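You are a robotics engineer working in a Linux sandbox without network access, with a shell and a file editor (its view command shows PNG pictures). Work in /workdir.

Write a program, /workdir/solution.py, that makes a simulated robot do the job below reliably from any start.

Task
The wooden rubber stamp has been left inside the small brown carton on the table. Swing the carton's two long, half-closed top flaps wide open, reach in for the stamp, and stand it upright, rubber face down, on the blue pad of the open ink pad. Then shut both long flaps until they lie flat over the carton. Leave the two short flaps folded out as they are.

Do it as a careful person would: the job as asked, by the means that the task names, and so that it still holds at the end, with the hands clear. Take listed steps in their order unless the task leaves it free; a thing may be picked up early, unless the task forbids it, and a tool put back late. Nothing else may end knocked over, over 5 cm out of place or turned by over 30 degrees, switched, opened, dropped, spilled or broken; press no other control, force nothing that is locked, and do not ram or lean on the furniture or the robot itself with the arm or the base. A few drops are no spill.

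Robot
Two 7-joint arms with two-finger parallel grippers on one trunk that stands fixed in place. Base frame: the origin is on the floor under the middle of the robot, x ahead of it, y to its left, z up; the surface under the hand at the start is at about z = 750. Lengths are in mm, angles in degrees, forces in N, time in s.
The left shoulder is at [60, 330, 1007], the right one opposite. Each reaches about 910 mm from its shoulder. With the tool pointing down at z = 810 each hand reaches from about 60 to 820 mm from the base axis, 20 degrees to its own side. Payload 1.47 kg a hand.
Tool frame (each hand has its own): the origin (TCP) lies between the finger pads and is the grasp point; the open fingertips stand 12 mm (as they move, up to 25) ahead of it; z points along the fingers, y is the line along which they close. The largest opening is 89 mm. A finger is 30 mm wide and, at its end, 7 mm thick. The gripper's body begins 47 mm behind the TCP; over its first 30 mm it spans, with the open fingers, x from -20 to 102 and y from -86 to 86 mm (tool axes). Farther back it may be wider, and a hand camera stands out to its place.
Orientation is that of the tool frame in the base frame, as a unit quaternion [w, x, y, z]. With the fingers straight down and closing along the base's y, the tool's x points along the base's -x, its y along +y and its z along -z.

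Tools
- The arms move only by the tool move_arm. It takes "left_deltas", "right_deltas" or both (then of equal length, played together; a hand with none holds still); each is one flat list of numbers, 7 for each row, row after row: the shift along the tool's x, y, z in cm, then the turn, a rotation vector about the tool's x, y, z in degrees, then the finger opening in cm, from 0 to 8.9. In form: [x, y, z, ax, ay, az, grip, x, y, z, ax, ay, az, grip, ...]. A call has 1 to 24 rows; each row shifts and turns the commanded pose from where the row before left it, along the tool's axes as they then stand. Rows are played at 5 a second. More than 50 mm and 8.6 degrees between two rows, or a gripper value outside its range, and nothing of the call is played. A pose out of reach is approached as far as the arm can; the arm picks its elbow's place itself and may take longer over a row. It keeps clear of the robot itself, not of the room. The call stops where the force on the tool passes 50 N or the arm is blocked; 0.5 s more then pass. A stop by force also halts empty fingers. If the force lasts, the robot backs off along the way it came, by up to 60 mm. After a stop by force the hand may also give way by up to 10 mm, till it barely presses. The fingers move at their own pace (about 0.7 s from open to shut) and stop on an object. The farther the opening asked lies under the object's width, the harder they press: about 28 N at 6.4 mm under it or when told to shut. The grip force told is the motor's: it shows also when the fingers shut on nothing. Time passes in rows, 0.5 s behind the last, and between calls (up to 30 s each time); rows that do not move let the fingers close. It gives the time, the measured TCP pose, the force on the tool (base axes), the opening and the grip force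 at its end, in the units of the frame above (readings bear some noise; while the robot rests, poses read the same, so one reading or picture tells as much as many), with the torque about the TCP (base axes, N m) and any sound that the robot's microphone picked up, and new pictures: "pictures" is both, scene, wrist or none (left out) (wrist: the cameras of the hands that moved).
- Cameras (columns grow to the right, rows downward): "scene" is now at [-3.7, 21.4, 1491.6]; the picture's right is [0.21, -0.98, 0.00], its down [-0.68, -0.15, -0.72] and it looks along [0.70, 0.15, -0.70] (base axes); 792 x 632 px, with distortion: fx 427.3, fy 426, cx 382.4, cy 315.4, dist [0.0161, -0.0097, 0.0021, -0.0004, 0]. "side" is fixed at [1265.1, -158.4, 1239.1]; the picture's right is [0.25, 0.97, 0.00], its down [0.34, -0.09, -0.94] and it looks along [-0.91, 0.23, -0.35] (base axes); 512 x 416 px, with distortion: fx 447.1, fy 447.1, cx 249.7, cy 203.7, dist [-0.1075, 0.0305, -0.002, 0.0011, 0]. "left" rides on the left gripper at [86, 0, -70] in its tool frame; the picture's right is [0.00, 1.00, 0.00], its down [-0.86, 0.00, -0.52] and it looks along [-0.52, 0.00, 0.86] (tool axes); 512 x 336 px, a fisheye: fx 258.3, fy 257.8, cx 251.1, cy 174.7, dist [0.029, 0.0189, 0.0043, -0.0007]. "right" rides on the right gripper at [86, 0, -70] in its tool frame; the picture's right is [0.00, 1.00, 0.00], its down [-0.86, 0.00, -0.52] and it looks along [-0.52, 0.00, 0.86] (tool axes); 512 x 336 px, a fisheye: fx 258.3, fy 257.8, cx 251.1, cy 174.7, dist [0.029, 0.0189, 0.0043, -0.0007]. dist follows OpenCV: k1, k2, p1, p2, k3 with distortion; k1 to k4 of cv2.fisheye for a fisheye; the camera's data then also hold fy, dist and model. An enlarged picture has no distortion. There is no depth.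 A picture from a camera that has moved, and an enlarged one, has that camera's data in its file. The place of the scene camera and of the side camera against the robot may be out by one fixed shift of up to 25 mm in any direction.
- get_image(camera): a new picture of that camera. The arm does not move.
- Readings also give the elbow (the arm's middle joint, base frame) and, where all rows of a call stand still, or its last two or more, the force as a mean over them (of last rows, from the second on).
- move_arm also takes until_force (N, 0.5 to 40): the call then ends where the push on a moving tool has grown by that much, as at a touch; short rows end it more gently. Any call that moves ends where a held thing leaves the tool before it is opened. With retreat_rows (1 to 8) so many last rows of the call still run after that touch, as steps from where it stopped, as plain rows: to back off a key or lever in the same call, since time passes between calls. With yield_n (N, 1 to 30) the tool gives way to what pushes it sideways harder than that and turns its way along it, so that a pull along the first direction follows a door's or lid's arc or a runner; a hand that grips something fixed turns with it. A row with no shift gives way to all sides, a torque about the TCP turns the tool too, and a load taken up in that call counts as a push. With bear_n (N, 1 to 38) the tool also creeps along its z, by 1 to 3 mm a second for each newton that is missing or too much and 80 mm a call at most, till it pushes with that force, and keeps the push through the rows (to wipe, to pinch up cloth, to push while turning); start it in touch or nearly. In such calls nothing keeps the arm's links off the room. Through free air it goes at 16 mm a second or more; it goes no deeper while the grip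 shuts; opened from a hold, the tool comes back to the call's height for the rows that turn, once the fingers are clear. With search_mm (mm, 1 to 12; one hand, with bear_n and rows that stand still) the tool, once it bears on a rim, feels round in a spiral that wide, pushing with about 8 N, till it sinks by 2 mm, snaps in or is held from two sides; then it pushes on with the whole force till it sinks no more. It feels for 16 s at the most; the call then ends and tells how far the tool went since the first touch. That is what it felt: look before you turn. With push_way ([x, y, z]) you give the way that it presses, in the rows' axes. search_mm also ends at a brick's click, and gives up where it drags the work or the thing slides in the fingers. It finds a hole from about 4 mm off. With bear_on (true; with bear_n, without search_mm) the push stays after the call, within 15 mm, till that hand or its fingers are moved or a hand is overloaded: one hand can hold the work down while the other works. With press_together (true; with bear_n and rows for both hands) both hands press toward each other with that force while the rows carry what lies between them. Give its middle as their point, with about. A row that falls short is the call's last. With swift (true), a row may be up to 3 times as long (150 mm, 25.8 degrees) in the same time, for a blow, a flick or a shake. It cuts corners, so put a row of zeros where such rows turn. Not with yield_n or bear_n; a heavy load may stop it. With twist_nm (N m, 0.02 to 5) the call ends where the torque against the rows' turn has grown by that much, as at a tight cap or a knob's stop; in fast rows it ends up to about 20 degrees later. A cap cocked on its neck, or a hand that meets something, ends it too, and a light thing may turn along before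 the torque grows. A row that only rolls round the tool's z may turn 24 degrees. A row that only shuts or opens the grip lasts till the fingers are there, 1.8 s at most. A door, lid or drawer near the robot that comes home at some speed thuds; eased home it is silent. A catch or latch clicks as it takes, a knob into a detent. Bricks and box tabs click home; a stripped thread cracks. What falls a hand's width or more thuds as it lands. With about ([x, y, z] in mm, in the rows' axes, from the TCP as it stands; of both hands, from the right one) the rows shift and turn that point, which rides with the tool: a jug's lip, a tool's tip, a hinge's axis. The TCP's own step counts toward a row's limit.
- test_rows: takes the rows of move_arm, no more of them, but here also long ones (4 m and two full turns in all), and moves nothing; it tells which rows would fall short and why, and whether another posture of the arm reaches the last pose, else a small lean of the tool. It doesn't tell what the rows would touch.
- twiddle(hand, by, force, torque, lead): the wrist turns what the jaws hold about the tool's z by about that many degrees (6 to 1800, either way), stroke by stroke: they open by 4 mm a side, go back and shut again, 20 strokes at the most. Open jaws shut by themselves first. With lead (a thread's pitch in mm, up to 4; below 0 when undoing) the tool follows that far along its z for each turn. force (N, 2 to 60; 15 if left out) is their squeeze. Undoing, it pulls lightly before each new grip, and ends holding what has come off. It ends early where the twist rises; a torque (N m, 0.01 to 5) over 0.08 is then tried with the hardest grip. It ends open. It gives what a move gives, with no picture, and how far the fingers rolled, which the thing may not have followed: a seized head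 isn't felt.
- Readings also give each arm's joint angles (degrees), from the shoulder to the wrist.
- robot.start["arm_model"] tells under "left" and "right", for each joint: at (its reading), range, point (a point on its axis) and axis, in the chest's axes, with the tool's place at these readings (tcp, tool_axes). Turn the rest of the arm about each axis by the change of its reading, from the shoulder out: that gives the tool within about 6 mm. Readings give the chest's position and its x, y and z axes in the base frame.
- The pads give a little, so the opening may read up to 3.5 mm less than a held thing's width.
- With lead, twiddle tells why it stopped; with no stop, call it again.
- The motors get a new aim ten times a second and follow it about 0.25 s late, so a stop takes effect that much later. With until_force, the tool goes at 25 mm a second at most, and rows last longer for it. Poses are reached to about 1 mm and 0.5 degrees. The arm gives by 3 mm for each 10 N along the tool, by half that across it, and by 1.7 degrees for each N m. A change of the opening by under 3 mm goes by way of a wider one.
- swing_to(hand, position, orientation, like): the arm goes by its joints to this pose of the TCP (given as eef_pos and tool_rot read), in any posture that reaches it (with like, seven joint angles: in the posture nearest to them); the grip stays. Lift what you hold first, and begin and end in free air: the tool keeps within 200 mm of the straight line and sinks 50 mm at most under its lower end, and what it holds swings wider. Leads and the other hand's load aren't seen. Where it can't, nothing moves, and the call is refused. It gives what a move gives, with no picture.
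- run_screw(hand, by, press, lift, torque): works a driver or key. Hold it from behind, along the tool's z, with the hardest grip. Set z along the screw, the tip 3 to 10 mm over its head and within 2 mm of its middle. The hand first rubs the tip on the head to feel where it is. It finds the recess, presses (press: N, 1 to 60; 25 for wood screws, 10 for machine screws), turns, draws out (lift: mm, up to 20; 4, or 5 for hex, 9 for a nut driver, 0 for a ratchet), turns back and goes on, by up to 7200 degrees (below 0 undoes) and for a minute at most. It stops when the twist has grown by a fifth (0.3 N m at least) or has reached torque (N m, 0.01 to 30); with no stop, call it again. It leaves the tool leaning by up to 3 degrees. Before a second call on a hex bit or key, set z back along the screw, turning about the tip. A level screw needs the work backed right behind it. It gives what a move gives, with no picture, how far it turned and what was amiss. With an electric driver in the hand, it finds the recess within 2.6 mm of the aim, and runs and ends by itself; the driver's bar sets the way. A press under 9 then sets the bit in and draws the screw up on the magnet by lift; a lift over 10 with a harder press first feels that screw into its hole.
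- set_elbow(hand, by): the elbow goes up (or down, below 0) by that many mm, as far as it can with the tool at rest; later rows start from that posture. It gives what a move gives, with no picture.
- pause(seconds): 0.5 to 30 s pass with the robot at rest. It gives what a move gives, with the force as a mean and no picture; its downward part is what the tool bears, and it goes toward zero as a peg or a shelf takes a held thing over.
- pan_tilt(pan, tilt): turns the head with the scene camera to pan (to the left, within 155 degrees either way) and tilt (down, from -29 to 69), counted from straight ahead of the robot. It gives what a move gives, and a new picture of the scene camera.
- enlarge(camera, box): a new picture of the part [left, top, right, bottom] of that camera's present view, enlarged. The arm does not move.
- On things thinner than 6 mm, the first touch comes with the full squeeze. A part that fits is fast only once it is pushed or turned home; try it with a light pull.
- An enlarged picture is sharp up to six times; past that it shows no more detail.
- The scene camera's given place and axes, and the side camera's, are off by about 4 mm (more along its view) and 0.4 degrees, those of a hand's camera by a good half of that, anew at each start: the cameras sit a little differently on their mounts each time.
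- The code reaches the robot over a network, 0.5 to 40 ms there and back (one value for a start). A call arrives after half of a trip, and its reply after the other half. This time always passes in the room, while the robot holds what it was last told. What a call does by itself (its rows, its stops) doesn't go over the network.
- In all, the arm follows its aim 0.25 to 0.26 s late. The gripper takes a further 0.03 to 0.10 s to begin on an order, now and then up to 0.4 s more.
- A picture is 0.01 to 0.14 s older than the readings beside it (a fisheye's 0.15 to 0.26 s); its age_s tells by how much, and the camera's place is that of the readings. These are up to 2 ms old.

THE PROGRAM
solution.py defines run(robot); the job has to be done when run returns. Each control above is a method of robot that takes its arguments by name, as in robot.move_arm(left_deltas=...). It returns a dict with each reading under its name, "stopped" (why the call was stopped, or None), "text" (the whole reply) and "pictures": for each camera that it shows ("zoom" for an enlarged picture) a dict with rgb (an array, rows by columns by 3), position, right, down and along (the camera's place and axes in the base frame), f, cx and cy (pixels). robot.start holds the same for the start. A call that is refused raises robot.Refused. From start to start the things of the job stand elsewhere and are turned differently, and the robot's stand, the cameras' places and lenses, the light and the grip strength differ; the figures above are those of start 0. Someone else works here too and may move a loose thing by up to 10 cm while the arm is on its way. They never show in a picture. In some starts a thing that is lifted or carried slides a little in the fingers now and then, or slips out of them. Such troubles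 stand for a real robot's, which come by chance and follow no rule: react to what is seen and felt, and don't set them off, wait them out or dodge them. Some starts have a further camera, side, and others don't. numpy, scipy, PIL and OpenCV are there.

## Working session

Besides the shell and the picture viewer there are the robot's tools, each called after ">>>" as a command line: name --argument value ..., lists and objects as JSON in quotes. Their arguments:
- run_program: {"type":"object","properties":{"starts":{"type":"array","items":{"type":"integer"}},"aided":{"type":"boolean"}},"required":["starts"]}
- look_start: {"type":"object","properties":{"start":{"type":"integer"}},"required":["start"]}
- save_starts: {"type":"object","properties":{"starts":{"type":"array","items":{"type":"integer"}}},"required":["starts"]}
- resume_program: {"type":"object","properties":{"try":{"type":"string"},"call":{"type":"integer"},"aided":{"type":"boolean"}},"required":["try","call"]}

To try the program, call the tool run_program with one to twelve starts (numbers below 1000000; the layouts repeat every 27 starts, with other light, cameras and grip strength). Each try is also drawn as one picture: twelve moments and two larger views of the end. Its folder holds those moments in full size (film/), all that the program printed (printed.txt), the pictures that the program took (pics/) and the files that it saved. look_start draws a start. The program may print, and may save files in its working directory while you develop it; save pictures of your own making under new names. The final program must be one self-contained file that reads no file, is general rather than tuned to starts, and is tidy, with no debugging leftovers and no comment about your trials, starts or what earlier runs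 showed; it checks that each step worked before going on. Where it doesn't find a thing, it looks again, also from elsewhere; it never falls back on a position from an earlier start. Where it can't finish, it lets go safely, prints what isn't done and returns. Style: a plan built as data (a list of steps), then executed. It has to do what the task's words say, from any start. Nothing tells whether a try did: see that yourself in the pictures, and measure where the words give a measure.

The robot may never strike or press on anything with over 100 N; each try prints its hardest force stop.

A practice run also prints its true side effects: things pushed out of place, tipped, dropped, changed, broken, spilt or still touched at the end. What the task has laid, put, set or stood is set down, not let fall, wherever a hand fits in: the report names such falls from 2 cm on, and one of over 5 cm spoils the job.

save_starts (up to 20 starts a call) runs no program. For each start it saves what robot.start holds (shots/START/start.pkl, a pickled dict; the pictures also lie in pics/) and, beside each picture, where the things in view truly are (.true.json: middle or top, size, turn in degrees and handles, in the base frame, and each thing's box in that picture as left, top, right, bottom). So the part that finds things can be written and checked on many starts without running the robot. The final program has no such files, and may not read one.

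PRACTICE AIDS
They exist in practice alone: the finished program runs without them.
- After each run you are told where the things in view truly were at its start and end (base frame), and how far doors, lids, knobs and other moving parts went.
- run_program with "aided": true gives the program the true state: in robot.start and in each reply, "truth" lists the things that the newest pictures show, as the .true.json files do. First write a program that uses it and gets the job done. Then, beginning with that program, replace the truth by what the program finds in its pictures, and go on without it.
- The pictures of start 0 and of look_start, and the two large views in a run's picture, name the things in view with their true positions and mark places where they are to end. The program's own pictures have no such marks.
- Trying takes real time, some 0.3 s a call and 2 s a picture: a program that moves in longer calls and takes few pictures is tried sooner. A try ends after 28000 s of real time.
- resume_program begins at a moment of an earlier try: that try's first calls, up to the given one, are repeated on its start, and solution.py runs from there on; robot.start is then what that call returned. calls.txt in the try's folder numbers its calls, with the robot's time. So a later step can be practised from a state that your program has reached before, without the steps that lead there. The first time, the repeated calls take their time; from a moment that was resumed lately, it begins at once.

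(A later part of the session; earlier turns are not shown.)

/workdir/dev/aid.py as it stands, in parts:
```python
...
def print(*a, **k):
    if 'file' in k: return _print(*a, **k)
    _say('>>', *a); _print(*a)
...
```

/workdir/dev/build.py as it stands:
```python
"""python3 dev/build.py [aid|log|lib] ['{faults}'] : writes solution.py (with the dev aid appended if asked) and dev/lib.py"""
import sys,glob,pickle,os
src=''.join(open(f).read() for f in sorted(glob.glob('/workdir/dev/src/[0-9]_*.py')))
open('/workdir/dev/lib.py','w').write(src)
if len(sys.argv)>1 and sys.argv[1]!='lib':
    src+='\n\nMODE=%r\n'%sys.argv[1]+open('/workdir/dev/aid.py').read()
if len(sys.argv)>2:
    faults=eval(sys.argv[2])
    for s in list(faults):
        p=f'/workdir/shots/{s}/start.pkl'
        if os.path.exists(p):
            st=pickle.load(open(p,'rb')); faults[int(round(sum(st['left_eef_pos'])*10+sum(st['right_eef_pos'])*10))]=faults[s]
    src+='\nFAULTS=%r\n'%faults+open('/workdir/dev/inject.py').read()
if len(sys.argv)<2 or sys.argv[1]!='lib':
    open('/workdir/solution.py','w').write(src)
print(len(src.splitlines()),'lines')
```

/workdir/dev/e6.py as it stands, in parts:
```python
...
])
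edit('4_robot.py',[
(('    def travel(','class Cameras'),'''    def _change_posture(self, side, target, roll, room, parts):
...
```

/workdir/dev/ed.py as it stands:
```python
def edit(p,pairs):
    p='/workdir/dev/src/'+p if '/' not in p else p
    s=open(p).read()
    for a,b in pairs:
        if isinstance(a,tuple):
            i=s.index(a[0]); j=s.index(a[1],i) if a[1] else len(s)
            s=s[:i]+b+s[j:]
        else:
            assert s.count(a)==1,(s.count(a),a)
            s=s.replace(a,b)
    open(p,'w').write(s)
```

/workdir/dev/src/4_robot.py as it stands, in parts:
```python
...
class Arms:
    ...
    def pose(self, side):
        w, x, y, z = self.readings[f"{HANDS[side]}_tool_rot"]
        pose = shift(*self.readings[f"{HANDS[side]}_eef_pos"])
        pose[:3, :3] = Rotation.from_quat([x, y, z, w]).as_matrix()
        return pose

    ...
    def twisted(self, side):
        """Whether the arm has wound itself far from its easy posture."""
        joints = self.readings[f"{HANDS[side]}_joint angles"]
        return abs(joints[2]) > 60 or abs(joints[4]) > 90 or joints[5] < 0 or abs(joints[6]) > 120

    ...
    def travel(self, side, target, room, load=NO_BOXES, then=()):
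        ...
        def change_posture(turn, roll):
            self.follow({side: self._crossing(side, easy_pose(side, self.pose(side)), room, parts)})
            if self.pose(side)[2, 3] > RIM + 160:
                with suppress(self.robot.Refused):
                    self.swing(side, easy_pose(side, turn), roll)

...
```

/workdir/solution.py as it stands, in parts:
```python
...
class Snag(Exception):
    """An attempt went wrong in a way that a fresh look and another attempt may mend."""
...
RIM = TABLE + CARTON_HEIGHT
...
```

>>> run_program --starts '[36,43,18,24,10]' --aided true

```text
start 36: the program ran to its end; ended at 2510 s after 1629 calls; force stops 0; side effects: stamp tipped; offcut on the floor; stamp on the floor; offcut was pushed out of place; offcut was pushed out of place; picture: runs/032_start36/film.png
truly, at the start (base frame, mm): small carton front flap middle [600.0, -99.0, 911.0], turned to 42.0 degrees (shut 0.0, open 170.0); small carton back flap middle [600.0, 19.0, 911.0], turned to 42.0 degrees (shut 0.0, open 170.0); rubber stamp middle [600.0, -40.0, 790.0], turned -90.0 degrees; ink pad top [742.0, 135.0, 764.0], turned 62.0 degrees; small carton left flap middle [435.0, -40.0, 880.0], turned to 170.0 degrees (shut 0.0, open 170.0); wire nippers middle [370.0, 285.0, 754.0], turned -94.0 degrees; blue nipper grip middle [404.0, 280.0, 754.0], turned to 22.0 degrees (shut 22.0, open 0.0); small carton middle [600.0, -40.0, 815.0], turned 0.0 degrees; wire offcut middle [334.0, 332.0, 754.0], turned -30.0 degrees; wire offcut middle [338.0, 345.0, 754.0], turned -80.0 degrees; wire offcut middle [330.0, 360.0, 754.0], turned 30.0 degrees; wire nippers middle [657.0, -305.0, 754.0], turned 180.0 degrees;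 notebook middle [401.0, 500.0, 890.0], turned -86.0 degrees; notebook middle [403.0, 507.0, 903.0], turned -87.0 degrees; notebook middle [406.0, 511.0, 909.0], turned -86.0 degrees; notebook middle [398.0, 505.0, 896.0], turned -86.0 degrees
truly, at the end (base frame, mm): small carton front flap middle [600.0, -118.0, 922.0], turned to 69.3 degrees (shut 0.0, open 170.0); small carton back flap middle [599.0, 35.0, 922.0], turned to 68.8 degrees (shut 0.0, open 170.0); rubber stamp middle [-366.0, 944.0, 22.0], turned -136.0 degrees; ink pad top [742.0, 135.0, 764.0], turned 62.0 degrees; top blue notebook cover middle [406.0, 513.0, 912.0], turned to -0.0 degrees (shut 0.0, open 178.0); notebook middle [406.0, 511.0, 909.0], turned -86.0 degrees; notebook middle [403.0, 507.0, 903.0], turned -87.0 degrees; notebook middle [398.0, 505.0, 896.0], turned -86.0 degrees; notebook middle [401.0, 500.0, 890.0], turned -86.0 degrees; notebook middle [401.0, 498.0, 883.0], turned -85.0 degrees; notebook middle [402.0, 495.0, 877.0], turned -85.0 degrees; notebook middle [403.0, 494.0, 870.0], turned -86.0 degrees; notebook middle [401.0, 490.0, 864.0], turned -86.0 degrees; notebook middle [403.0, 489.0, 857.0], turned -85.0 degrees; notebook middle [400.0, 484.0, 851.0], turned -85.0 degrees; notebook middle [401.0, 484.0, 844.0], turned -86.0 degrees
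truly, parts that move: small carton front flap turns from 0 (shut) to 170 (open) degrees: 42 at the start, 42 to 166.2 on the way, 69.3 at the end; small carton back flap turns from 0 (shut) to 170 (open) degrees: 42 at the start, 41.9 to 166.7 on the way, 68.8 at the end; small carton left flap turns from 0 (shut) to 170 (open) degrees: 170 at the start, 170 to 170 on the way, 170 at the end; blue nipper grip turns from 22 (shut) to 0 (open) degrees: 22 at the start, 22 to 22 on the way, 22 at the end; top blue notebook cover turns from 0 (shut) to 178 (open) degrees: -0 at the start, -0 to -0 on the way, -0 at the end; small carton right flap turns from 0 (shut) to 170 (open) degrees: 170 at the start, 170 to 170 on the way, 170 at the end; red nipper grip turns from 22 (shut) to 0 (open) degrees: 22 at the start, 22 to 22 on the way, 22 at the end; top pink notebook cover turns from 0 (shut) to 178 (open) degrees: -0 at the start, -0 to -0 on the way, -0 at the end
stand the stamp on the ink pad: the stamp has slipped out
stand the stamp on the ink pad: the stamp isn't seen
stand the stamp on the ink pad: the stamp isn't seen where it was
stand the stamp on the ink pad: the stamp isn't seen where it was
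stand the stamp on the ink pad: the stamp isn't seen where it was
stand the stamp on the ink pad: the stamp isn't seen where it was
stand the stamp on the ink pad: the stamp isn't seen
stand the stamp on the ink pad: the stamp isn't seen
stand the stamp on the ink pad: there was nothing to bear on
stand the stamp on the ink pad: the stamp isn't seen
stand the stamp on the ink pad: there was nothing to bear on
stand the stamp on the ink pad: the stamp isn't seen
stand the stamp on the ink pad: the stamp isn't seen
Not done: stand the stamp on the ink pad; shut both long flaps; leave the stamp standing on the ink pad.

start 43: the program ran to its end; ended at 311 s after 191 calls; force stops 0; side effects: none; picture: runs/032_start43/film.png
truly, at the start (base frame, mm): small carton front flap middle [650.0, -149.0, 911.0], turned to 42.0 degrees (shut 0.0, open 170.0); small carton back flap middle [650.0, -31.0, 911.0], turned to 42.0 degrees (shut 0.0, open 170.0); rubber stamp middle [650.0, -90.0, 790.0], turned -90.0 degrees; ink pad top [585.0, 77.0, 764.0], turned -19.0 degrees; small carton left flap middle [485.0, -90.0, 880.0], turned to 170.0 degrees (shut 0.0, open 170.0); wire nippers middle [420.0, 235.0, 754.0], turned -94.0 degrees; blue nipper grip middle [454.0, 230.0, 754.0], turned to 22.0 degrees (shut 22.0, open 0.0); ink pad middle [597.0, 111.0, 758.0], turned -19.0 degrees; notebook middle [451.0, 450.0, 890.0], turned -86.0 degrees; notebook middle [453.0, 457.0, 903.0], turned -87.0 degrees; notebook middle [448.0, 455.0, 896.0], turned -86.0 degrees; notebook middle [456.0, 461.0, 909.0], turned -86.0 degrees; top blue notebook cover middle [456.0, 463.0, 912.0], turned to -0.0 degrees (shut 0.0, open 178.0); notebook middle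 [451.0, 448.0, 883.0], turned -85.0 degrees; notebook middle [452.0, 445.0, 877.0], turned -85.0 degrees; notebook middle [451.0, 440.0, 864.0], turned -86.0 degrees
truly, at the end (base frame, mm): small carton front flap middle [649.0, -135.0, 882.0], turned to -0.0 degrees (shut 0.0, open 170.0); small carton back flap middle [649.0, -43.0, 882.0], turned to -0.0 degrees (shut 0.0, open 170.0); rubber stamp middle [576.0, 75.0, 800.0], turned 158.0 degrees; ink pad top [585.0, 77.0, 764.0], turned -19.0 degrees; small carton left flap middle [484.0, -89.0, 880.0], turned to 170.0 degrees (shut 0.0, open 170.0); ink pad middle [597.0, 111.0, 758.0], turned -19.0 degrees; small carton middle [649.0, -89.0, 815.0], turned 0.0 degrees; blue nipper grip middle [454.0, 230.0, 754.0], turned to 22.0 degrees (shut 22.0, open 0.0); wire nippers middle [420.0, 235.0, 754.0], turned -94.0 degrees; small carton right flap middle [814.0, -89.0, 880.0], turned to 170.0 degrees (shut 0.0, open 170.0); wire offcut middle [384.0, 282.0, 754.0], turned -30.0 degrees; wire nippers middle [707.0, -355.0, 754.0], turned 180.0 degrees; wire offcut middle [388.0, 295.0, 754.0], turned -80.0 degrees; wire offcut middle [396.0, 309.0, 754.0], turned -15.0 degrees; wire offcut middle [408.0, 327.0, 754.0], turned 10.0 degrees; notebook middle [451.0, 450.0, 890.0], turned -86.0 degrees
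truly, parts that move: small carton front flap turns from 0 (shut) to 170 (open) degrees: 42 at the start, -0 to 165.7 on the way, -0 at the end; small carton back flap turns from 0 (shut) to 170 (open) degrees: 42 at the start, -0 to 167 on the way, -0 at the end; small carton left flap turns from 0 (shut) to 170 (open) degrees: 170 at the start, 170 to 170 on the way, 170 at the end; blue nipper grip turns from 22 (shut) to 0 (open) degrees: 22 at the start, 22 to 22 on the way, 22 at the end; top blue notebook cover turns from 0 (shut) to 178 (open) degrees: -0 at the start, -0 to -0 on the way, -0 at the end; small carton right flap turns from 0 (shut) to 170 (open) degrees: 170 at the start, 170 to 170 on the way, 170 at the end; red nipper grip turns from 22 (shut) to 0 (open) degrees: 22 at the start, 22 to 22 on the way, 22 at the end; top pink notebook cover turns from 0 (shut) to 178 (open) degrees: -0 at the start, -0 to -0 on the way, -0 at the end
Done.

start 18: the program ran to its end; ended at 225 s after 154 calls; force stops 0; side effects: none; picture: runs/032_start18/film.png
truly, at the start (base frame, mm): small carton front flap middle [600.0, -199.0, 911.0], turned to 42.0 degrees (shut 0.0, open 170.0); small carton back flap middle [600.0, -81.0, 911.0], turned to 42.0 degrees (shut 0.0, open 170.0); rubber stamp middle [600.0, -140.0, 790.0], turned -90.0 degrees; ink pad top [475.0, 106.0, 764.0], turned -122.0 degrees; small carton left flap middle [435.0, -140.0, 880.0], turned to 170.0 degrees (shut 0.0, open 170.0); wire nippers middle [370.0, 185.0, 754.0], turned -94.0 degrees; ink pad middle [506.0, 87.0, 758.0], turned -122.0 degrees; top blue notebook cover middle [406.0, 413.0, 912.0], turned to -0.0 degrees (shut 0.0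, open 178.0); blue nipper grip middle [404.0, 180.0, 754.0], turned to 22.0 degrees (shut 22.0, open 0.0); notebook middle [406.0, 411.0, 909.0], turned -86.0 degrees; notebook middle [403.0, 407.0, 903.0], turned -87.0 degrees; notebook middle [398.0, 405.0, 896.0], turned -86.0 degrees; notebook middle [401.0, 400.0, 890.0], turned -86.0 degrees; notebook middle [401.0, 398.0, 883.0], turned -85.0 degrees; notebook middle [402.0, 395.0, 877.0], turned -85.0 degrees; notebook middle [403.0, 394.0, 870.0], turned -86.0 degrees
truly, at the end (base frame, mm): small carton front flap middle [600.0, -186.0, 882.0], turned to -0.0 degrees (shut 0.0, open 170.0); small carton back flap middle [600.0, -94.0, 882.0], turned to -0.0 degrees (shut 0.0, open 170.0); rubber stamp middle [477.0, 106.0, 800.0], turned -120.0 degrees; ink pad top [475.0, 106.0, 764.0], turned -122.0 degrees; small carton left flap middle [435.0, -140.0, 880.0], turned to 170.0 degrees (shut 0.0, open 170.0); ink pad middle [506.0, 87.0, 758.0], turned -122.0 degrees; blue nipper grip middle [404.0, 180.0, 754.0], turned to 22.0 degrees (shut 22.0, open 0.0); wire nippers middle [370.0, 185.0, 754.0], turned -94.0 degrees; notebook middle [406.0, 411.0, 909.0], turned -86.0 degrees; notebook middle [403.0, 407.0, 903.0], turned -87.0 degrees; notebook middle [401.0, 400.0, 890.0], turned -86.0 degrees; top blue notebook cover middle [406.0, 413.0, 912.0], turned to -0.0 degrees (shut 0.0, open 178.0); small carton middle [600.0, -140.0, 815.0], turned 0.0 degrees; notebook middle [401.0, 398.0, 883.0], turned -85.0 degrees; notebook middle [402.0, 395.0, 877.0], turned -85.0 degrees; notebook middle [398.0, 405.0, 896.0], turned -86.0 degrees
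truly, parts that move: small carton front flap turns from 0 (shut) to 170 (open) degrees: 42 at the start, -0 to 166.5 on the way, -0 at the end; small carton back flap turns from 0 (shut) to 170 (open) degrees: 42 at the start, -0 to 166.4 on the way, -0 at the end; small carton left flap turns from 0 (shut) to 170 (open) degrees: 170 at the start, 170 to 170 on the way, 170 at the end; top blue notebook cover turns from 0 (shut) to 178 (open) degrees: -0 at the start, -0 to -0 on the way, -0 at the end; blue nipper grip turns from 22 (shut) to 0 (open) degrees: 22 at the start, 22 to 22 on the way, 22 at the end; small carton right flap turns from 0 (shut) to 170 (open) degrees: 170 at the start, 170 to 170 on the way, 170 at the end; red nipper grip turns from 22 (shut) to 0 (open) degrees: 22 at the start, 22 to 22 on the way, 22 at the end; top pink notebook cover turns from 0 (shut) to 178 (open) degrees: -0 at the start, -0 to -0 on the way, -0 at the end
Done.

start 24: the program ran to its end; ended at 230 s after 153 calls; force stops 0; side effects: none; picture: runs/032_start24/film.png
truly, at the start (base frame, mm): small carton front flap middle [600.0, -199.0, 911.0], turned to 42.0 degrees (shut 0.0, open 170.0); small carton back flap middle [600.0, -81.0, 911.0], turned to 42.0 degrees (shut 0.0, open 170.0); rubber stamp middle [600.0, -140.0, 790.0], turned -90.0 degrees; ink pad top [484.0, 165.0, 764.0], turned -99.0 degrees; small carton left flap middle [435.0, -140.0, 880.0], turned to 170.0 degrees (shut 0.0, open 170.0); top blue notebook cover middle [406.0, 413.0, 912.0], turned to -0.0 degrees (shut 0.0, open 178.0); notebook middle [406.0, 411.0, 909.0], turned -86.0 degrees; notebook middle [403.0, 407.0, 903.0], turned -87.0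 degrees; notebook middle [398.0, 405.0, 896.0], turned -86.0 degrees; notebook middle [401.0, 400.0, 890.0], turned -86.0 degrees; wire nippers middle [370.0, 185.0, 754.0], turned -94.0 degrees; blue nipper grip middle [404.0, 180.0, 754.0], turned to 22.0 degrees (shut 22.0, open 0.0); notebook middle [401.0, 398.0, 883.0], turned -85.0 degrees; notebook middle [402.0, 395.0, 877.0], turned -85.0 degrees; notebook middle [403.0, 394.0, 870.0], turned -86.0 degrees; notebook middle [401.0, 390.0, 864.0], turned -86.0 degrees
truly, at the end (base frame, mm): small carton front flap middle [599.0, -185.0, 882.0], turned to -0.0 degrees (shut 0.0, open 170.0); small carton back flap middle [599.0, -93.0, 882.0], turned to -0.0 degrees (shut 0.0, open 170.0); rubber stamp middle [483.0, 166.0, 800.0], turned -103.0 degrees; ink pad top [484.0, 165.0, 764.0], turned -99.0 degrees; small carton left flap middle [434.0, -139.0, 880.0], turned to 170.0 degrees (shut 0.0, open 170.0); notebook middle [406.0, 411.0, 909.0], turned -86.0 degrees; top blue notebook cover middle [406.0, 413.0, 912.0], turned to -0.0 degrees (shut 0.0, open 178.0); notebook middle [403.0, 407.0, 903.0], turned -87.0 degrees; notebook middle [401.0, 400.0, 890.0], turned -86.0 degrees; notebook middle [398.0, 405.0, 896.0], turned -86.0 degrees; ink pad middle [520.0, 159.0, 758.0], turned -99.0 degrees; notebook middle [401.0, 398.0, 883.0], turned -85.0 degrees; notebook middle [402.0, 395.0, 877.0], turned -85.0 degrees; notebook middle [403.0, 394.0, 870.0], turned -86.0 degrees; notebook middle [401.0, 390.0, 864.0], turned -86.0 degrees; notebook middle [403.0, 389.0, 857.0], turned -85.0 degrees
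truly, parts that move: small carton front flap turns from 0 (shut) to 170 (open) degrees: 42 at the start, -0 to 165.2 on the way, -0 at the end; small carton back flap turns from 0 (shut) to 170 (open) degrees: 42 at the start, -0 to 166 on the way, -0 at the end; small carton left flap turns from 0 (shut) to 170 (open) degrees: 170 at the start, 170 to 170 on the way, 170 at the end; top blue notebook cover turns from 0 (shut) to 178 (open) degrees: -0 at the start, -0 to -0 on the way, -0 at the end; blue nipper grip turns from 22 (shut) to 0 (open) degrees: 22 at the start, 22 to 22 on the way, 22 at the end; small carton right flap turns from 0 (shut) to 170 (open) degrees: 170 at the start, 170 to 170 on the way, 170 at the end; red nipper grip turns from 22 (shut) to 0 (open) degrees: 22 at the start, 22 to 22 on the way, 22 at the end; top pink notebook cover turns from 0 (shut) to 178 (open) degrees: -0 at the start, -0 to -0 on the way, -0 at the end
Done.

start 10: the program ran to its end; ended at 433 s after 251 calls; force stops 0; side effects: none; picture: runs/032_start10/film.png
truly, at the start (base frame, mm): small carton front flap middle [500.0, -99.0, 911.0], turned to 42.0 degrees (shut 0.0, open 170.0); small carton back flap middle [500.0, 19.0, 911.0], turned to 42.0 degrees (shut 0.0, open 170.0); rubber stamp middle [500.0, -40.0, 790.0], turned -90.0 degrees; ink pad top [741.0, 229.0, 764.0], turned 126.0 degrees; small carton left flap middle [335.0, -40.0, 880.0], turned to 170.0 degrees (shut 0.0, open 170.0); small carton middle [500.0, -40.0, 815.0], turned 0.0 degrees; small carton right flap middle [665.0, -40.0, 880.0], turned to 170.0 degrees (shut 0.0, open 170.0); blue nipper grip middle [304.0, 280.0, 754.0], turned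 to 22.0 degrees (shut 22.0, open 0.0)
truly, at the end (base frame, mm): small carton front flap middle [500.0, -85.0, 882.0], turned to -0.0 degrees (shut 0.0, open 170.0); small carton back flap middle [500.0, 7.0, 882.0], turned to -0.0 degrees (shut 0.0, open 170.0); rubber stamp middle [743.0, 228.0, 800.0], turned 127.0 degrees; ink pad top [741.0, 229.0, 764.0], turned 126.0 degrees; small carton left flap middle [335.0, -39.0, 880.0], turned to 170.0 degrees (shut 0.0, open 170.0); ink pad middle [712.0, 208.0, 758.0], turned 126.0 degrees; small carton right flap middle [665.0, -39.0, 880.0], turned to 170.0 degrees (shut 0.0, open 170.0); small carton middle [500.0, -39.0, 815.0], turned 0.0 degrees; duster middle [668.0, 403.0, 754.0]; wire nippers middle [557.0, -305.0, 754.0], turned 180.0 degrees; scrap tub middle [940.0, 100.0, 779.0], turned -90.0 degrees; red nipper grip middle [554.0, -339.0, 754.0], turned to 22.0 degrees (shut 22.0, open 0.0); paper sheet middle [900.0, 430.0, 750.0]; top pink notebook cover middle [575.0, -439.0, 783.0], turned to -0.0 degrees (shut 0.0, open 178.0); notebook middle [565.0, -441.0, 780.0], turned -90.0 degrees; notebook middle [574.0, 623.0, 948.0], turned -93.0 degrees
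truly, parts that move: small carton front flap turns from 0 (shut) to 170 (open) degrees: 42 at the start, -0 to 166.1 on the way, -0 at the end; small carton back flap turns from 0 (shut) to 170 (open) degrees: 42 at the start, -0 to 166.1 on the way, -0 at the end; small carton left flap turns from 0 (shut) to 170 (open) degrees: 170 at the start, 170 to 170 on the way, 170 at the end; small carton right flap turns from 0 (shut) to 170 (open) degrees: 170 at the start, 170 to 170 on the way, 170 at the end; blue nipper grip turns from 22 (shut) to 0 (open) degrees: 22 at the start, 22 to 22 on the way, 22 at the end; top blue notebook cover turns from 0 (shut) to 178 (open) degrees: -0 at the start, -0 to -0 on the way, -0 at the end; top purple notebook cover turns from 0 (shut) to 178 (open) degrees: -0 at the start, -0 to -0 on the way, -0 at the end; red nipper grip turns from 22 (shut) to 0 (open) degrees: 22 at the start, 22 to 22 on the way, 22 at the end
stand the stamp on the ink pad: injected drop
stand the stamp on the ink pad: the stamp isn't seen where it was
Done.
```

```bash
cd /workdir && grep -n -B38 -A3 -m1 "has slipped out" runs/032_start36/log.txt | cut -c1-215 | grep -v "fit_pad" ; echo ----; grep -n -B12 -m1 "has slipped out" runs/031_start3/log.txt | cut -c1-215
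```

```text
38-  56 74s move_ r [ 524 -294 1096] h2 t33 w88.9 F0.5 J [  8 -26  -6 133   8  41   1] e1294 
39-  58 77s move_ l [567 -23 966] h-30 t31 w88.9 F0.9 J [ 15  12  21 116 -16  22  17] e1284 
40-  find_stamp 7 err [-2.2  0.1  0. ] [0.  0.  0.5] q0.39 2.5s
41-  61 97s move_ l [595 -41 965] h0 t30 w88.9 F1.2 J [ 31  21   9  99 -34  42  62] e1264 
42-  62 98s move_ l [595 -41 966] h0 t30 w47.6 F1.5 J [ 31  21   9  99 -34  42  62] e1264 
43-  fit_carton 8 err (array([-0.1, -1.8,  0.3,  1.5, -2.2]), array([600. , -41. ,   0. , 165.5, 166.2]))  0.7s
44-  track_stamp 9 err [-2.5 -0.8  0. ] [0.  0.  0.8]  0.2s
45-  66 104s move_ l [594 -40 859] h0 t30 w47.6 F0.8 J [ 34  29   4 104 -44  30  73] e1236 
46-  track_stamp 10 err [-2.1  0.1  0. ] [0.  0.  0.3]  0.3s
47-  68 107s move_ l [595 -42 816] h0 t30 w47.6 F1.0 J [ 36  34   2 103 -47  26  78] e1220  knob[ 1.4 -1.3  7.2] ax[ 50.  -0. -87.] tilt 0
48-  69 108s move_ l [595 -42 816] h0 t29 w31.0 F0.7 J [ 35  34   2 103 -47  25  77] e1217  knob[ 1.4 -0.3  7.5] ax[ 50.   1. -87.] tilt 1
49-  70 111s move_ l [595 -42 966] h0 t30 w31.0 F0.7 J [ 32  21   9  99 -34  42  62] e1264  knob[0.8 0.6 6.4] ax[ 50.  10. -86.] tilt 5
50-  72 113s move_ l [556 271 966] h-45 t29 w31.0 F0.5 J [  8  -6  -7 132  34  37 -68] e1303  knob[0.4 0.2 6.8] ax[ 46.  11. -88.] tilt 5
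51-  73 118s move_ l [558 270 861] h-45 t29 w31.0 F0.6 J [  9   6  -6 135  53  25 -88] e1292  knob[1.1 0.4 6.7] ax[ 52.  11. -84.] tilt 5
52-  fit_held_stamp 11 err [-3.5 -3.  -1.8] [ 1.2 -6.6  0.7]  0.6s
53-  75 121s move_ l [557 271 828] h-45 t30 w31.0 F0.8 J [  8  11  -4 135  64  22 -99] e1284  knob[0.6 0.4 6.4] ax[ 48.  10. -87.] tilt 6
54-  76 123s move_ l [558 272 814] h-45 t30 w30.1 F0.6 J [   8   13   -3  134   68   22 -103] e1282 stopped in row 7 (left hand): the force on the tool changed by as much as was asked; the c knob[ 0.9 -0.5  6.4] ax[
55-  77 124s move_ l [558 271 814] h-45 t30 w51.9 F0.6 J [   8   13   -3  134   68   22 -103] e1282  knob[-0.6 -6.2  9.2] ax[ 51.  -0. -86.] tilt 0
56-  78 127s move_ l [556 272 966] h-45 t30 w51.9 F0.9 J [  7  -6  -7 132  35  38 -70] e1304 
57-  80 129s move_ l [528 288 965] h-30 t31 w51.9 F0.5 J [  5 -14  -3 143  30  27 -52] e1305 
58-  81 130s move_ l [528 288 965] h-30 t31 w88.9 F0.7 J [  5 -14  -3 143  30  27 -52] e1305 
59-  find_stamp 12 err [-2.4  1.5  0. ] [0. 0. 0.] q0.30 1.8s
60-  84 133s move_ l [530 293 965] h-29 t31 w88.9 F0.7 J [  5 -14  -3 143  31  27 -53] e1305 
61-  find_stamp 13 err [-1.9  1.5  0. ] [0. 0. 0.] q0.38 1.2s
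63-  87 137s move_ l [739 130 953] h-30 t18 w88.9 F0.6 J [ 14  35   2  76   5  50 -18] e1217 
65-  90 142s move_ l [563 278 960] h-95 t50 w88.9 F0.3 J [ -31   19   20  105   42   79 -124] e1265 
66-  91 143s move_ l [563 278 960] h-95 t50 w47.4 F0.6 J [ -31   19   20  105   42   80 -124] e1267 
67-  track_stamp 16 err [-0.7  3.5  0. ] [0.  0.  0.5]  0.3s
68-  93 148s move_ l [564 278 854] h-96 t49 w47.4 F1.1 J [ -29   29   19  108   41   68 -131] e1239 
69-  track_stamp 17 err [-0.6  3.1  0. ] [ 0.   0.  -0.5]  0.2s
70-  95 151s move_ l [565 279 810] h-96 t49 w47.4 F0.9 J [ -29   34   19  108   41   64 -134] e1223  knob[ 1.5 -0.8  8.4] ax[ 76.  -0. -65.] tilt 0
71-  96 152s move_ l [565 280 811] h-96 t50 w30.8 F0.7 J [ -29   34   19  108   41   65 -134] e1223  knob[1.6 0.1 7.6] ax[ 77.   0. -64.] tilt 0
72-  97 155s move_ l [564 278 960] h-96 t49 w30.8 F1.4 J [ -31   19   20  104   41   79 -123] e1271  knob[ 2.2 -0.1  8. ] ax[ 76.  -0. -65.] tilt 0
73-  98 157s move_ l [ 427  169 1092] h-95 t49 w0.1 F0.6 J [ -28  -19   21  125   54   90 -114] e1300 stopped in row 9 (left hand): the held thing left the tool; the commanded pose is now the  heard: thud, thud, thu
74-  99 160s swing l [ 497  300 1109] h0 t30 w0.1 F0.7 J [ 10 -31  -4 134  -7  46   9] e1286  heard: thud
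75-  101 164s move_ l [717 247 918] h-77 t50 w0.1 F0.1 J [  16   43  -36   81   76   81 -117] e1191 
76:>> stand the stamp on the ink pad: the stamp has slipped out
77-  103 167s move_ l [685 267 955] h-30 t31 w0.1 F0.3 J [ 52  25 -56 108  57  41 -65] e1260 
78-  104 168s move_ l [685 267 955] h-30 t31 w88.4 F0.5 J [ 52  25 -56 108  57  41 -65] e1263 
79-  find_stamp 18 err [1105.3 -801.1  751.1] [  -3.5 -130.9   47. ] q0.21 2.1s
----
79-  104 225s move_ r [ 552 -196 1096] h2 t32 w88.2 F0.7 J [  1 -18  12 126   9  39  12] e1302 
80-  106 227s move_ l [695 175 950] h0 t30 w88.9 F0.7 J [-16  23  35 106 -40  30  43] e1261 
81-  fit_pad 18 err [-0.5  2.   0. ] [0. 0. 0.]  0.3s
82-  109 260s move_ l [ 554  118 1098] h-2 t32 w88.9 F0.5 J [-20 -16  41 121  11  39  19] e1299 
83-  111 262s move_ r [ 542 -369  934] h45 t44 w88.2 F0.9 J [  22   -5  -38  137   61   42 -108] e1301 
84-  112 264s move_ r [ 542 -369  934] h45 t44 w48.4 F0.2 J [  22   -5  -38  137   61   42 -108] e1301 
85-  track_stamp 19 err [0.4 2.2 1.7] [ 2.3 -1.6  0. ]  0.3s
86-  114 269s move_ r [ 540 -372  827] h45 t44 w48.4 F0.2 J [  19   14  -37  136   85   46 -132] e1282 
87-  track_stamp 20 err [0.7 2.1 1.7] [ 2.3 -1.1  0.1]  0.6s
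88-  116 273s move_ r [ 539 -370  779] h45 t44 w48.4 F0.7 J [  16   22  -34  135   93   49 -140] e1260  knob[-7.5  2.  11.4] ax[-68.   2. -73.] tilt 89
89-  117 274s move_ r [ 539 -370  780] h45 t44 w30.5 F0.9 J [  16   22  -34  135   93   49 -140] e1260  knob[-7.  -0.1 12. ] ax[-68.  -1. -73.] tilt 89
90-  118 276s move_ r [ 542 -371  877] h46 t44 w0.0 F1.2 J [  19    5  -37  137   74   43 -122] e1294 stopped in row 7 (right hand): the held thing left the tool; the commanded pose is now the
91:>> stand the stamp on the ink pad: the stamp has slipped out
```

```bash
cd /workdir && sed -n '/== stand the stamp/,/== shut both/p' runs/032_start43/log.txt | cut -c1-200 | tail -42
```

```text
  78 126s move_ r [387 -21 811] h0 t28 w30.3 F1.6 J [ 21   7  26 142 -68  25 107] e1292 stopped in row 7 (right hand): the force on the tool changed by as much as was asked; the  knob[1.1 0.2 6.3] ax[
  79 127s move_ r [387 -21 811] h0 t28 w52.1 F0.4 J [ 21   7  26 142 -68  25 107] e1292  knob[-0.6  0.3  5.3] ax[ 48.   0. -88.] tilt 0
  80 129s move_ r [386 -21 964] h0 t29 w52.1 F0.9 J [ 27 -16  24 141 -26  38  69] e1302 
  82 132s move_ r [ 556 -271 1097] h2 t32 w52.1 F1.1 J [ 27 -20 -20 128  -2  39  10] e1302 
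  83 134s move_ r [ 556 -271 1097] h2 t32 w88.8 F0.7 J [ 27 -20 -20 128  -2  39  10] e1302 
  85 136s move_ l [358  -1 965] h-29 t31 w88.9 F1.1 J [ 16 -26  36 150   8  22  16] e1288 
  find_stamp 12 err [0.3 1.5 0. ] [ 0.   0.  -0.3] q0.41 2.7s
  fit_pad 13 err [ 3.  -0.1  0. ] [ 0.   0.  -0.1]  0.2s
  88 143s move_ r [ 553 -352 1097] h2 t32 w88.8 F0.4 J [ 28 -22 -30 127   0  41   0] e1296 
  90 146s move_ l [385 -22 960] h18 t49 w88.9 F0.8 J [-29 -50  85 133   2  39  77] e1198 
  91 147s move_ l [385 -22 960] h18 t49 w48.1 F0.3 J [-29 -50  85 133   2  39  77] e1198 
  track_stamp 14 err [-1.1  1.1  0. ] [0.  0.  0.3]  0.2s
  93 152s move_ l [385 -20 855] h18 t49 w48.1 F1.0 J [-40 -52 102 136   0  28  89] e1179 
  track_stamp 15 err [-2.1  0.8  0. ] [ 0.  0. -1.]  0.3s
  95 155s move_ l [383 -22 811] h18 t50 w48.1 F0.9 J [-45 -54 110 135   0  24  93] e1163  knob[-0.   1.2  7.6] ax[ 77.  -0. -64.] tilt 0
  96 156s move_ l [383 -22 811] h18 t50 w29.8 F0.5 J [-45 -54 110 135   0  24  93] e1163  knob[0.3 0.2 8. ] ax[ 77.  -1. -64.] tilt 0
  97 159s move_ l [386 -20 960] h18 t49 w30.3 F0.2 J [-29 -46  85 133  -5  39  82] e1215  knob[-0.4  0.2  6.5] ax[ 74.  -6. -67.] tilt 5
  98 162s move_ l [ 549  361 1159] h18 t49 w30.3 F1.4 J [-18 -30  16 135 -12  26  26] e1287  knob[-0.7  0.4  7. ] ax[ 74.  -6. -67.] tilt 5
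  99 164s swing l [ 496  300 1108] h0 t31 w30.3 F0.4 J [ 10 -31  -4 134  -7  46   9] e1285  knob[ 0.1 -0.3  6.8] ax[ 75. -10. -66.] tilt 19
  101 167s move_ l [580 192 920] h-88 t50 w31.0 F0.4 J [ 121  -35 -114  116   26   48 -104] e1235  knob[-0.6 -0.5  8.2] ax[ 76. -20. -62.] tilt 10
  102 173s move_ l [584 132 850] h-88 t50 w31.0 F0.9 J [ 133  -43 -120  117   24   35 -105] e1201  knob[-1.2  0.2  7.6] ax[ 73. -15. -67.] tilt 10
  fit_held_stamp 16 err [ 7.6  5.6 -1.1] [-7.1  5.3 -0.9]  0.4s
  fit_pad 17 err [ 0.4 -0.1  0. ] [ 0.  0. -1.]  0.2s
  104 176s move_ l [582  83 843] h-88 t52 w31.0 F0.4 J [ 138  -47 -119  117   25   28 -105] e1186  knob[-1.1 -0.2  8. ] ax[ 75. -17. -64.] tilt 9
  105 178s move_ l [584  81 830] h-87 t52 w31.0 F1.2 J [ 139  -49 -120  117   26   27 -107] e1177 stopped in row 6 (left hand): the force on the tool changed by as much as was asked; the c knob[-0.9 -
  106 180s move_ l [584  81 830] h-87 t52 w51.6 F1.1 J [ 139  -49 -120  117   26   27 -107] e1177  knob[-4.1  8.1 10. ] ax[ 79.  -2. -61.] tilt 0
  107 182s move_ l [579 191 919] h-88 t49 w52.2 F0.2 J [ 120  -35 -114  116   25   48 -104] e1233 
  108 185s move_ l [ 379  112 1163] h-88 t50 w52.2 F0.1 J [ 55 -41 -32 132  26  61 -71] e1258 
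  109 188s swing l [ 497  300 1108] h0 t31 w52.2 F0.4 J [ 10 -31  -4 134  -7  46   9] e1283 
  111 191s move_ l [529 173 945] h-59 t56 w52.2 F1.0 J [ 92 -46 -82 148  18   5 -78] e1219 
  112 192s move_ l [529 173 945] h-59 t56 w88.9 F0.5 J [ 92 -46 -82 148  18   5 -78] e1219 
  find_stamp 18 err [-0.5  1.1  0. ] [ 0.   0.  -0.5] q0.33 2.7s
  114 197s move_ l [ 474  123 1186] h-59 t56 w88.9 F0.8 J [ 61 -40 -35 134  15  33 -46] e1259 
  115 199s swing l [ 498  300 1108] h0 t31 w88.9 F1.6 J [ 10 -31  -4 134  -7  46  10] e1285 
  117 202s move_ l [518 175 946] h-60 t55 w88.9 F0.8 J [ 89 -46 -80 150  15   6 -76] e1217 
  find_stamp 19 err [-1.   0.4  0. ] [ 0.   0.  -0.9] q0.33 2.1s
  119 207s move_ l [ 473  123 1180] h-60 t55 w88.9 F1.0 J [ 62 -41 -36 135  13  33 -45] e1258 
  120 208s swing l [ 497  300 1108] h0 t30 w88.9 F0.5 J [ 10 -31  -4 134  -7  46   9] e1285 
  122 212s move_ l [ 495  218 1055] h-59 t56 w88.9 F0.8 J [ 62 -46 -56 146  15  27 -67] e1228 
  find_stamp 20 err [-1.1  1.5  0. ] [0. 0. 0.] q0.39 2.5s
  fit_pad 21 err [-0.1  1.7  0. ] [0.  0.  0.4]  0.1s
== shut both long flaps
```

```bash
cd /workdir && cat > dev/t_carry.py <<'E'
import glob,re,numpy as np
C=[]
for f in sorted(glob.glob('runs/0[123]*/log.txt')):
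    s=int(re.findall(r'start(\d+)',f)[0]); cur=None; prev={}
    for l in open(f):
        if 'INJECT drop' in l and C and C[-1]['run']==f: C[-1]['end']='inj'
        m=re.match(r'\s+(\d+) (\d+)s (\w+) ([lr]) \[(.*?)\] h(-?\d+) t(\d+) w(-?[\d.]+)',l)
        if not m: continue
        w=float(m[8]); t=int(m[2]); k=re.search(r'knob\[(.*?)\] ax\[(.*?)\] tilt (\d+)',l); p=np.array(m[5].split(),float)
        if cur is None and 24<w<36 and k:
            cur=dict(run=f,s=s,side=m[4],t0=t,tilt=int(m[7]),k0=np.array(k[1].split(),float),a0=np.array(k[2].split(),float),post=int(k[3]),dist=0,p=p,slide=0,turn=0,end=None); C.append(cur)
        elif cur and m[4]==cur['side']:
            cur['dist']+=np.linalg.norm(p-cur['p']); cur['p']=p; cur['dur']=t-cur['t0']
            if w<8: cur['end']='LOST'; cur['how']=m[3]+' z%d'%p[2]; cur=None
            elif w>40: cur['end']='set'; cur=None
            elif k:
                cur['k']=np.array(k[1].split(),float); cur['slide']=max(cur['slide'],np.linalg.norm(cur['k']-cur['k0'])); cur['turn']=max(cur['turn'],np.linalg.norm(np.array(k[2].split(),float)-cur['a0'])*.573)
for c in C:
    if c['end']=='LOST' and c['run']>'runs/016': print(c['run'].split('/')[1],'tool',c['tilt'],'post',c['post'],'k0',c['k0'],'k',c.get('k'),'dur',c['dur'],'dist %d'%c['dist'],'turn %d'%c['turn'],c['how'])
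for name,sel in (('upright t<35',lambda c:c['post']<20 and c['tilt']<35),('upright t>35',lambda c:c['post']<20 and c['tilt']>=35),('lying t<35',lambda c:c['post']>=20 and c['tilt']<35),('lying t>35',lambda c:c['post']>=20 and c['tilt']>=35)):
    x=[c for c in C if sel(c) and c['end'] and c['run']>'runs/016']
    print(name,len(x),'lost',sum(c['end']=='LOST' for c in x),'secs',sum(c['dur'] for c in x),'turn>8',sum(c['turn']>8 for c in x),'slide>2.5',sum(c['slide']>2.5 for c in x))
E
python3 dev/t_carry.py
```

```text
017_start1 tool 30 post 0 k0 [0.1 0.3 6.6] k None dur 2 dist 147 turn 0 move_ z964
017_start9 tool 30 post 0 k0 [-1.4  0.5  5.3] k None dur 2 dist 142 turn 0 move_ z957
020_start9 tool 21 post 89 k0 [-2.8 -0.3 16.8] k [-3.2  0.3 16.9] dur 10 dist 476 turn 0 move_ z935
023_start14 tool 38 post 88 k0 [19.3  0.3  6.3] k None dur 2 dist 96 turn 0 move_ z880
030_start13 tool 38 post 89 k0 [ 6.9 -0.3 16.8] k None dur 2 dist 113 turn 0 move_ z896
030_start9 tool 18 post 89 k0 [ 6.2  0.7 15.3] k None dur 3 dist 145 turn 0 move_ z874
030_start9 tool 18 post 89 k0 [ 6.  -0.2 17.8] k [ 6.4 -0.  17.5] dur 6 dist 194 turn 2 move_ z956
030_start9 tool 4 post 111 k0 [ 2.   0.2 20.5] k None dur 2 dist 100 turn 0 move_ z886
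030_start9 tool 42 post 111 k0 [13.7  0.1 12.7] k None dur 2 dist 114 turn 0 move_ z898
030_start9 tool 68 post 111 k0 [-10.6   0.8  12.4] k None dur 2 dist 92 turn 0 move_ z871
030_start9 tool 68 post 111 k0 [-11.3   0.1  10.1] k None dur 2 dist 107 turn 0 move_ z886
030_start9 tool 39 post 89 k0 [10.5 -0.2 13.7] k None dur 3 dist 143 turn 0 move_ z926
031_start10 tool 59 post 89 k0 [-9.2  0.2 10.9] k [-10.4   0.1   8.3] dur 161 dist 8617 turn 26 move_ z1095
031_start3 tool 44 post 89 k0 [-7.  -0.1 12. ] k None dur 2 dist 97 turn 0 move_ z877
031_start9 tool 49 post 0 k0 [0.  0.3 6.4] k [-1.4  0.6  6.4] dur 10 dist 587 turn 5 swing z1161
032_start36 tool 50 post 0 k0 [1.6 0.1 7.6] k [ 2.2 -0.1  8. ] dur 5 dist 368 turn 0 move_ z1092
upright t<35 97 lost 2 secs 1325 turn>8 0 slide>2.5 1
upright t>35 10 lost 2 secs 189 turn>8 1 slide>2.5 0
lying t<35 42 lost 4 secs 942 turn>8 4 slide>2.5 0
lying t>35 25 lost 8 secs 735 turn>8 3 slide>2.5 1
```

```bash
cd /workdir && export OMP_NUM_THREADS=1 OPENBLAS_NUM_THREADS=1 && cd dev && python3 - <<'E'
from ed import edit
edit('4_robot.py',[(' or joints[5] < 0 or abs(joints[6]) > 120',' or joints[5] < 0'),
('''room, parts)})
            if self.pose(side)[2, 3] > RIM + 160:''','''room, parts)})
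            if self.readings["stopped"]:
                raise Snag(self.readings["stopped"])
            if self.pose(side)[2, 3] > RIM + 160:''')])
E
cd .. && python3 dev/build.py && awk 'length>100' solution.py; python3 -m pyflakes solution.py 2>&1 | head; python3 - <<'E'
import ast,re,collections
src=open('/workdir/solution.py').read(); t=ast.parse(src)
names=set()
for n in ast.walk(t):
    if isinstance(n,(ast.FunctionDef,ast.ClassDef)): names.add(n.name)
    if isinstance(n,ast.Name) and isinstance(n.ctx,ast.Store): names.add(n.id)
    if isinstance(n,ast.alias): names.add(n.asname or n.name)
    if isinstance(n,ast.arg): names.add(n.arg)
c=collections.Counter(re.findall(r'\w+',src))
print('used once:',[n for n in names if c[n]<2])
E
grep -n "open(\|pickle\|truth\|print(" solution.py; python3 - <<'E'
import glob,re,numpy as np
n=0
for f in sorted(glob.glob('/workdir/runs/02[6-9]*/log.txt')+glob.glob('/workdir/runs/03*/log.txt')):
    txt=open(f).read()
    if 'INJECT' in txt or 'slipped' in txt: continue
    hit=[]
    for l in txt.splitlines():
        m=re.match(r'\s+(\d+) \d+s (\w+) ([lr]) \[(.*?)\] h(-?\d+) t(\d+) w([\d.]+) F[\d.]+ J \[(.*?)\] e(\d+)',l)
        if m and int(m[1])>2:
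            j=np.array(m[8].split(),int)
            if abs(j[6])>120 and not(abs(j[2])>60 or abs(j[4])>90 or j[5]<0): hit.append((int(m[1]),int(j[6])))
    n+=1
    if hit: print(f.split('/')[3],hit[:8])
print(n)
E
```

```text
1829 lines
python3.13: No module named pyflakes
used once: ['run']
1820:            print(f"{step.goal}: {setback}")
1829:    print(f"Not done: {'; '.join(step.goal for step in undone)}." if undone else "Done.")
026_start21 [(91, -123), (94, -128), (97, -126)]
026_start30 [(94, -124), (97, -128), (100, -126)]
026_start36 [(117, -129), (120, -133), (123, -131)]
026_start42 [(97, -122), (115, -123), (118, -130), (121, -125)]
026_start43 [(118, -122), (121, -129), (124, -124)]
026_start48 [(91, -124), (94, -129), (97, -125)]
027_start1080 [(96, -129), (102, -122)]
027_start1081 [(91, -134), (94, -128), (97, -130)]
027_start1082 [(97, -126), (100, -135), (103, -129)]
027_start1084 [(91, -130), (94, -122), (97, -124)]
027_start1085 [(97, -127), (100, -129), (103, -128)]
027_start1086 [(97, -129), (100, -122)]
027_start1087 [(91, -130), (94, -122), (97, -123)]
027_start1088 [(94, -130), (97, -122), (100, -123)]
028_start1091 [(93, -124), (96, -128)]
028_start1092 [(91, -128), (94, -122), (97, -124)]
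028_start1093 [(90, -122), (93, -129), (96, -124)]
028_start1094 [(94, -130), (99, -124)]
028_start1097 [(91, -130), (97, -121)]
028_start1098 [(91, -124), (94, -138), (97, -127)]
029_start1100 [(91, -123), (94, -137), (97, -127)]
029_start1102 [(96, -136)]
029_start1103 [(91, -124), (94, -130), (97, -125)]
029_start1104 [(97, -138), (100, -125)]
029_start1105 [(95, -125), (101, -128)]
029_start1106 [(91, -128), (94, -122), (97, -124)]
030_start1099 [(72, 127), (73, 132), (75, 133), (76, 133), (77, 133), (78, 127), (79, 130), (99, -132)]
030_start15 [(98, -124), (99, -125), (101, -121), (102, -122), (103, -122), (104, -123), (119, -130), (122, -124)]
032_start18 [(95, -124), (101, -127)]
032_start24 [(94, -123), (100, -126)]
032_start43 [(132, -123), (138, -125)]
33
```

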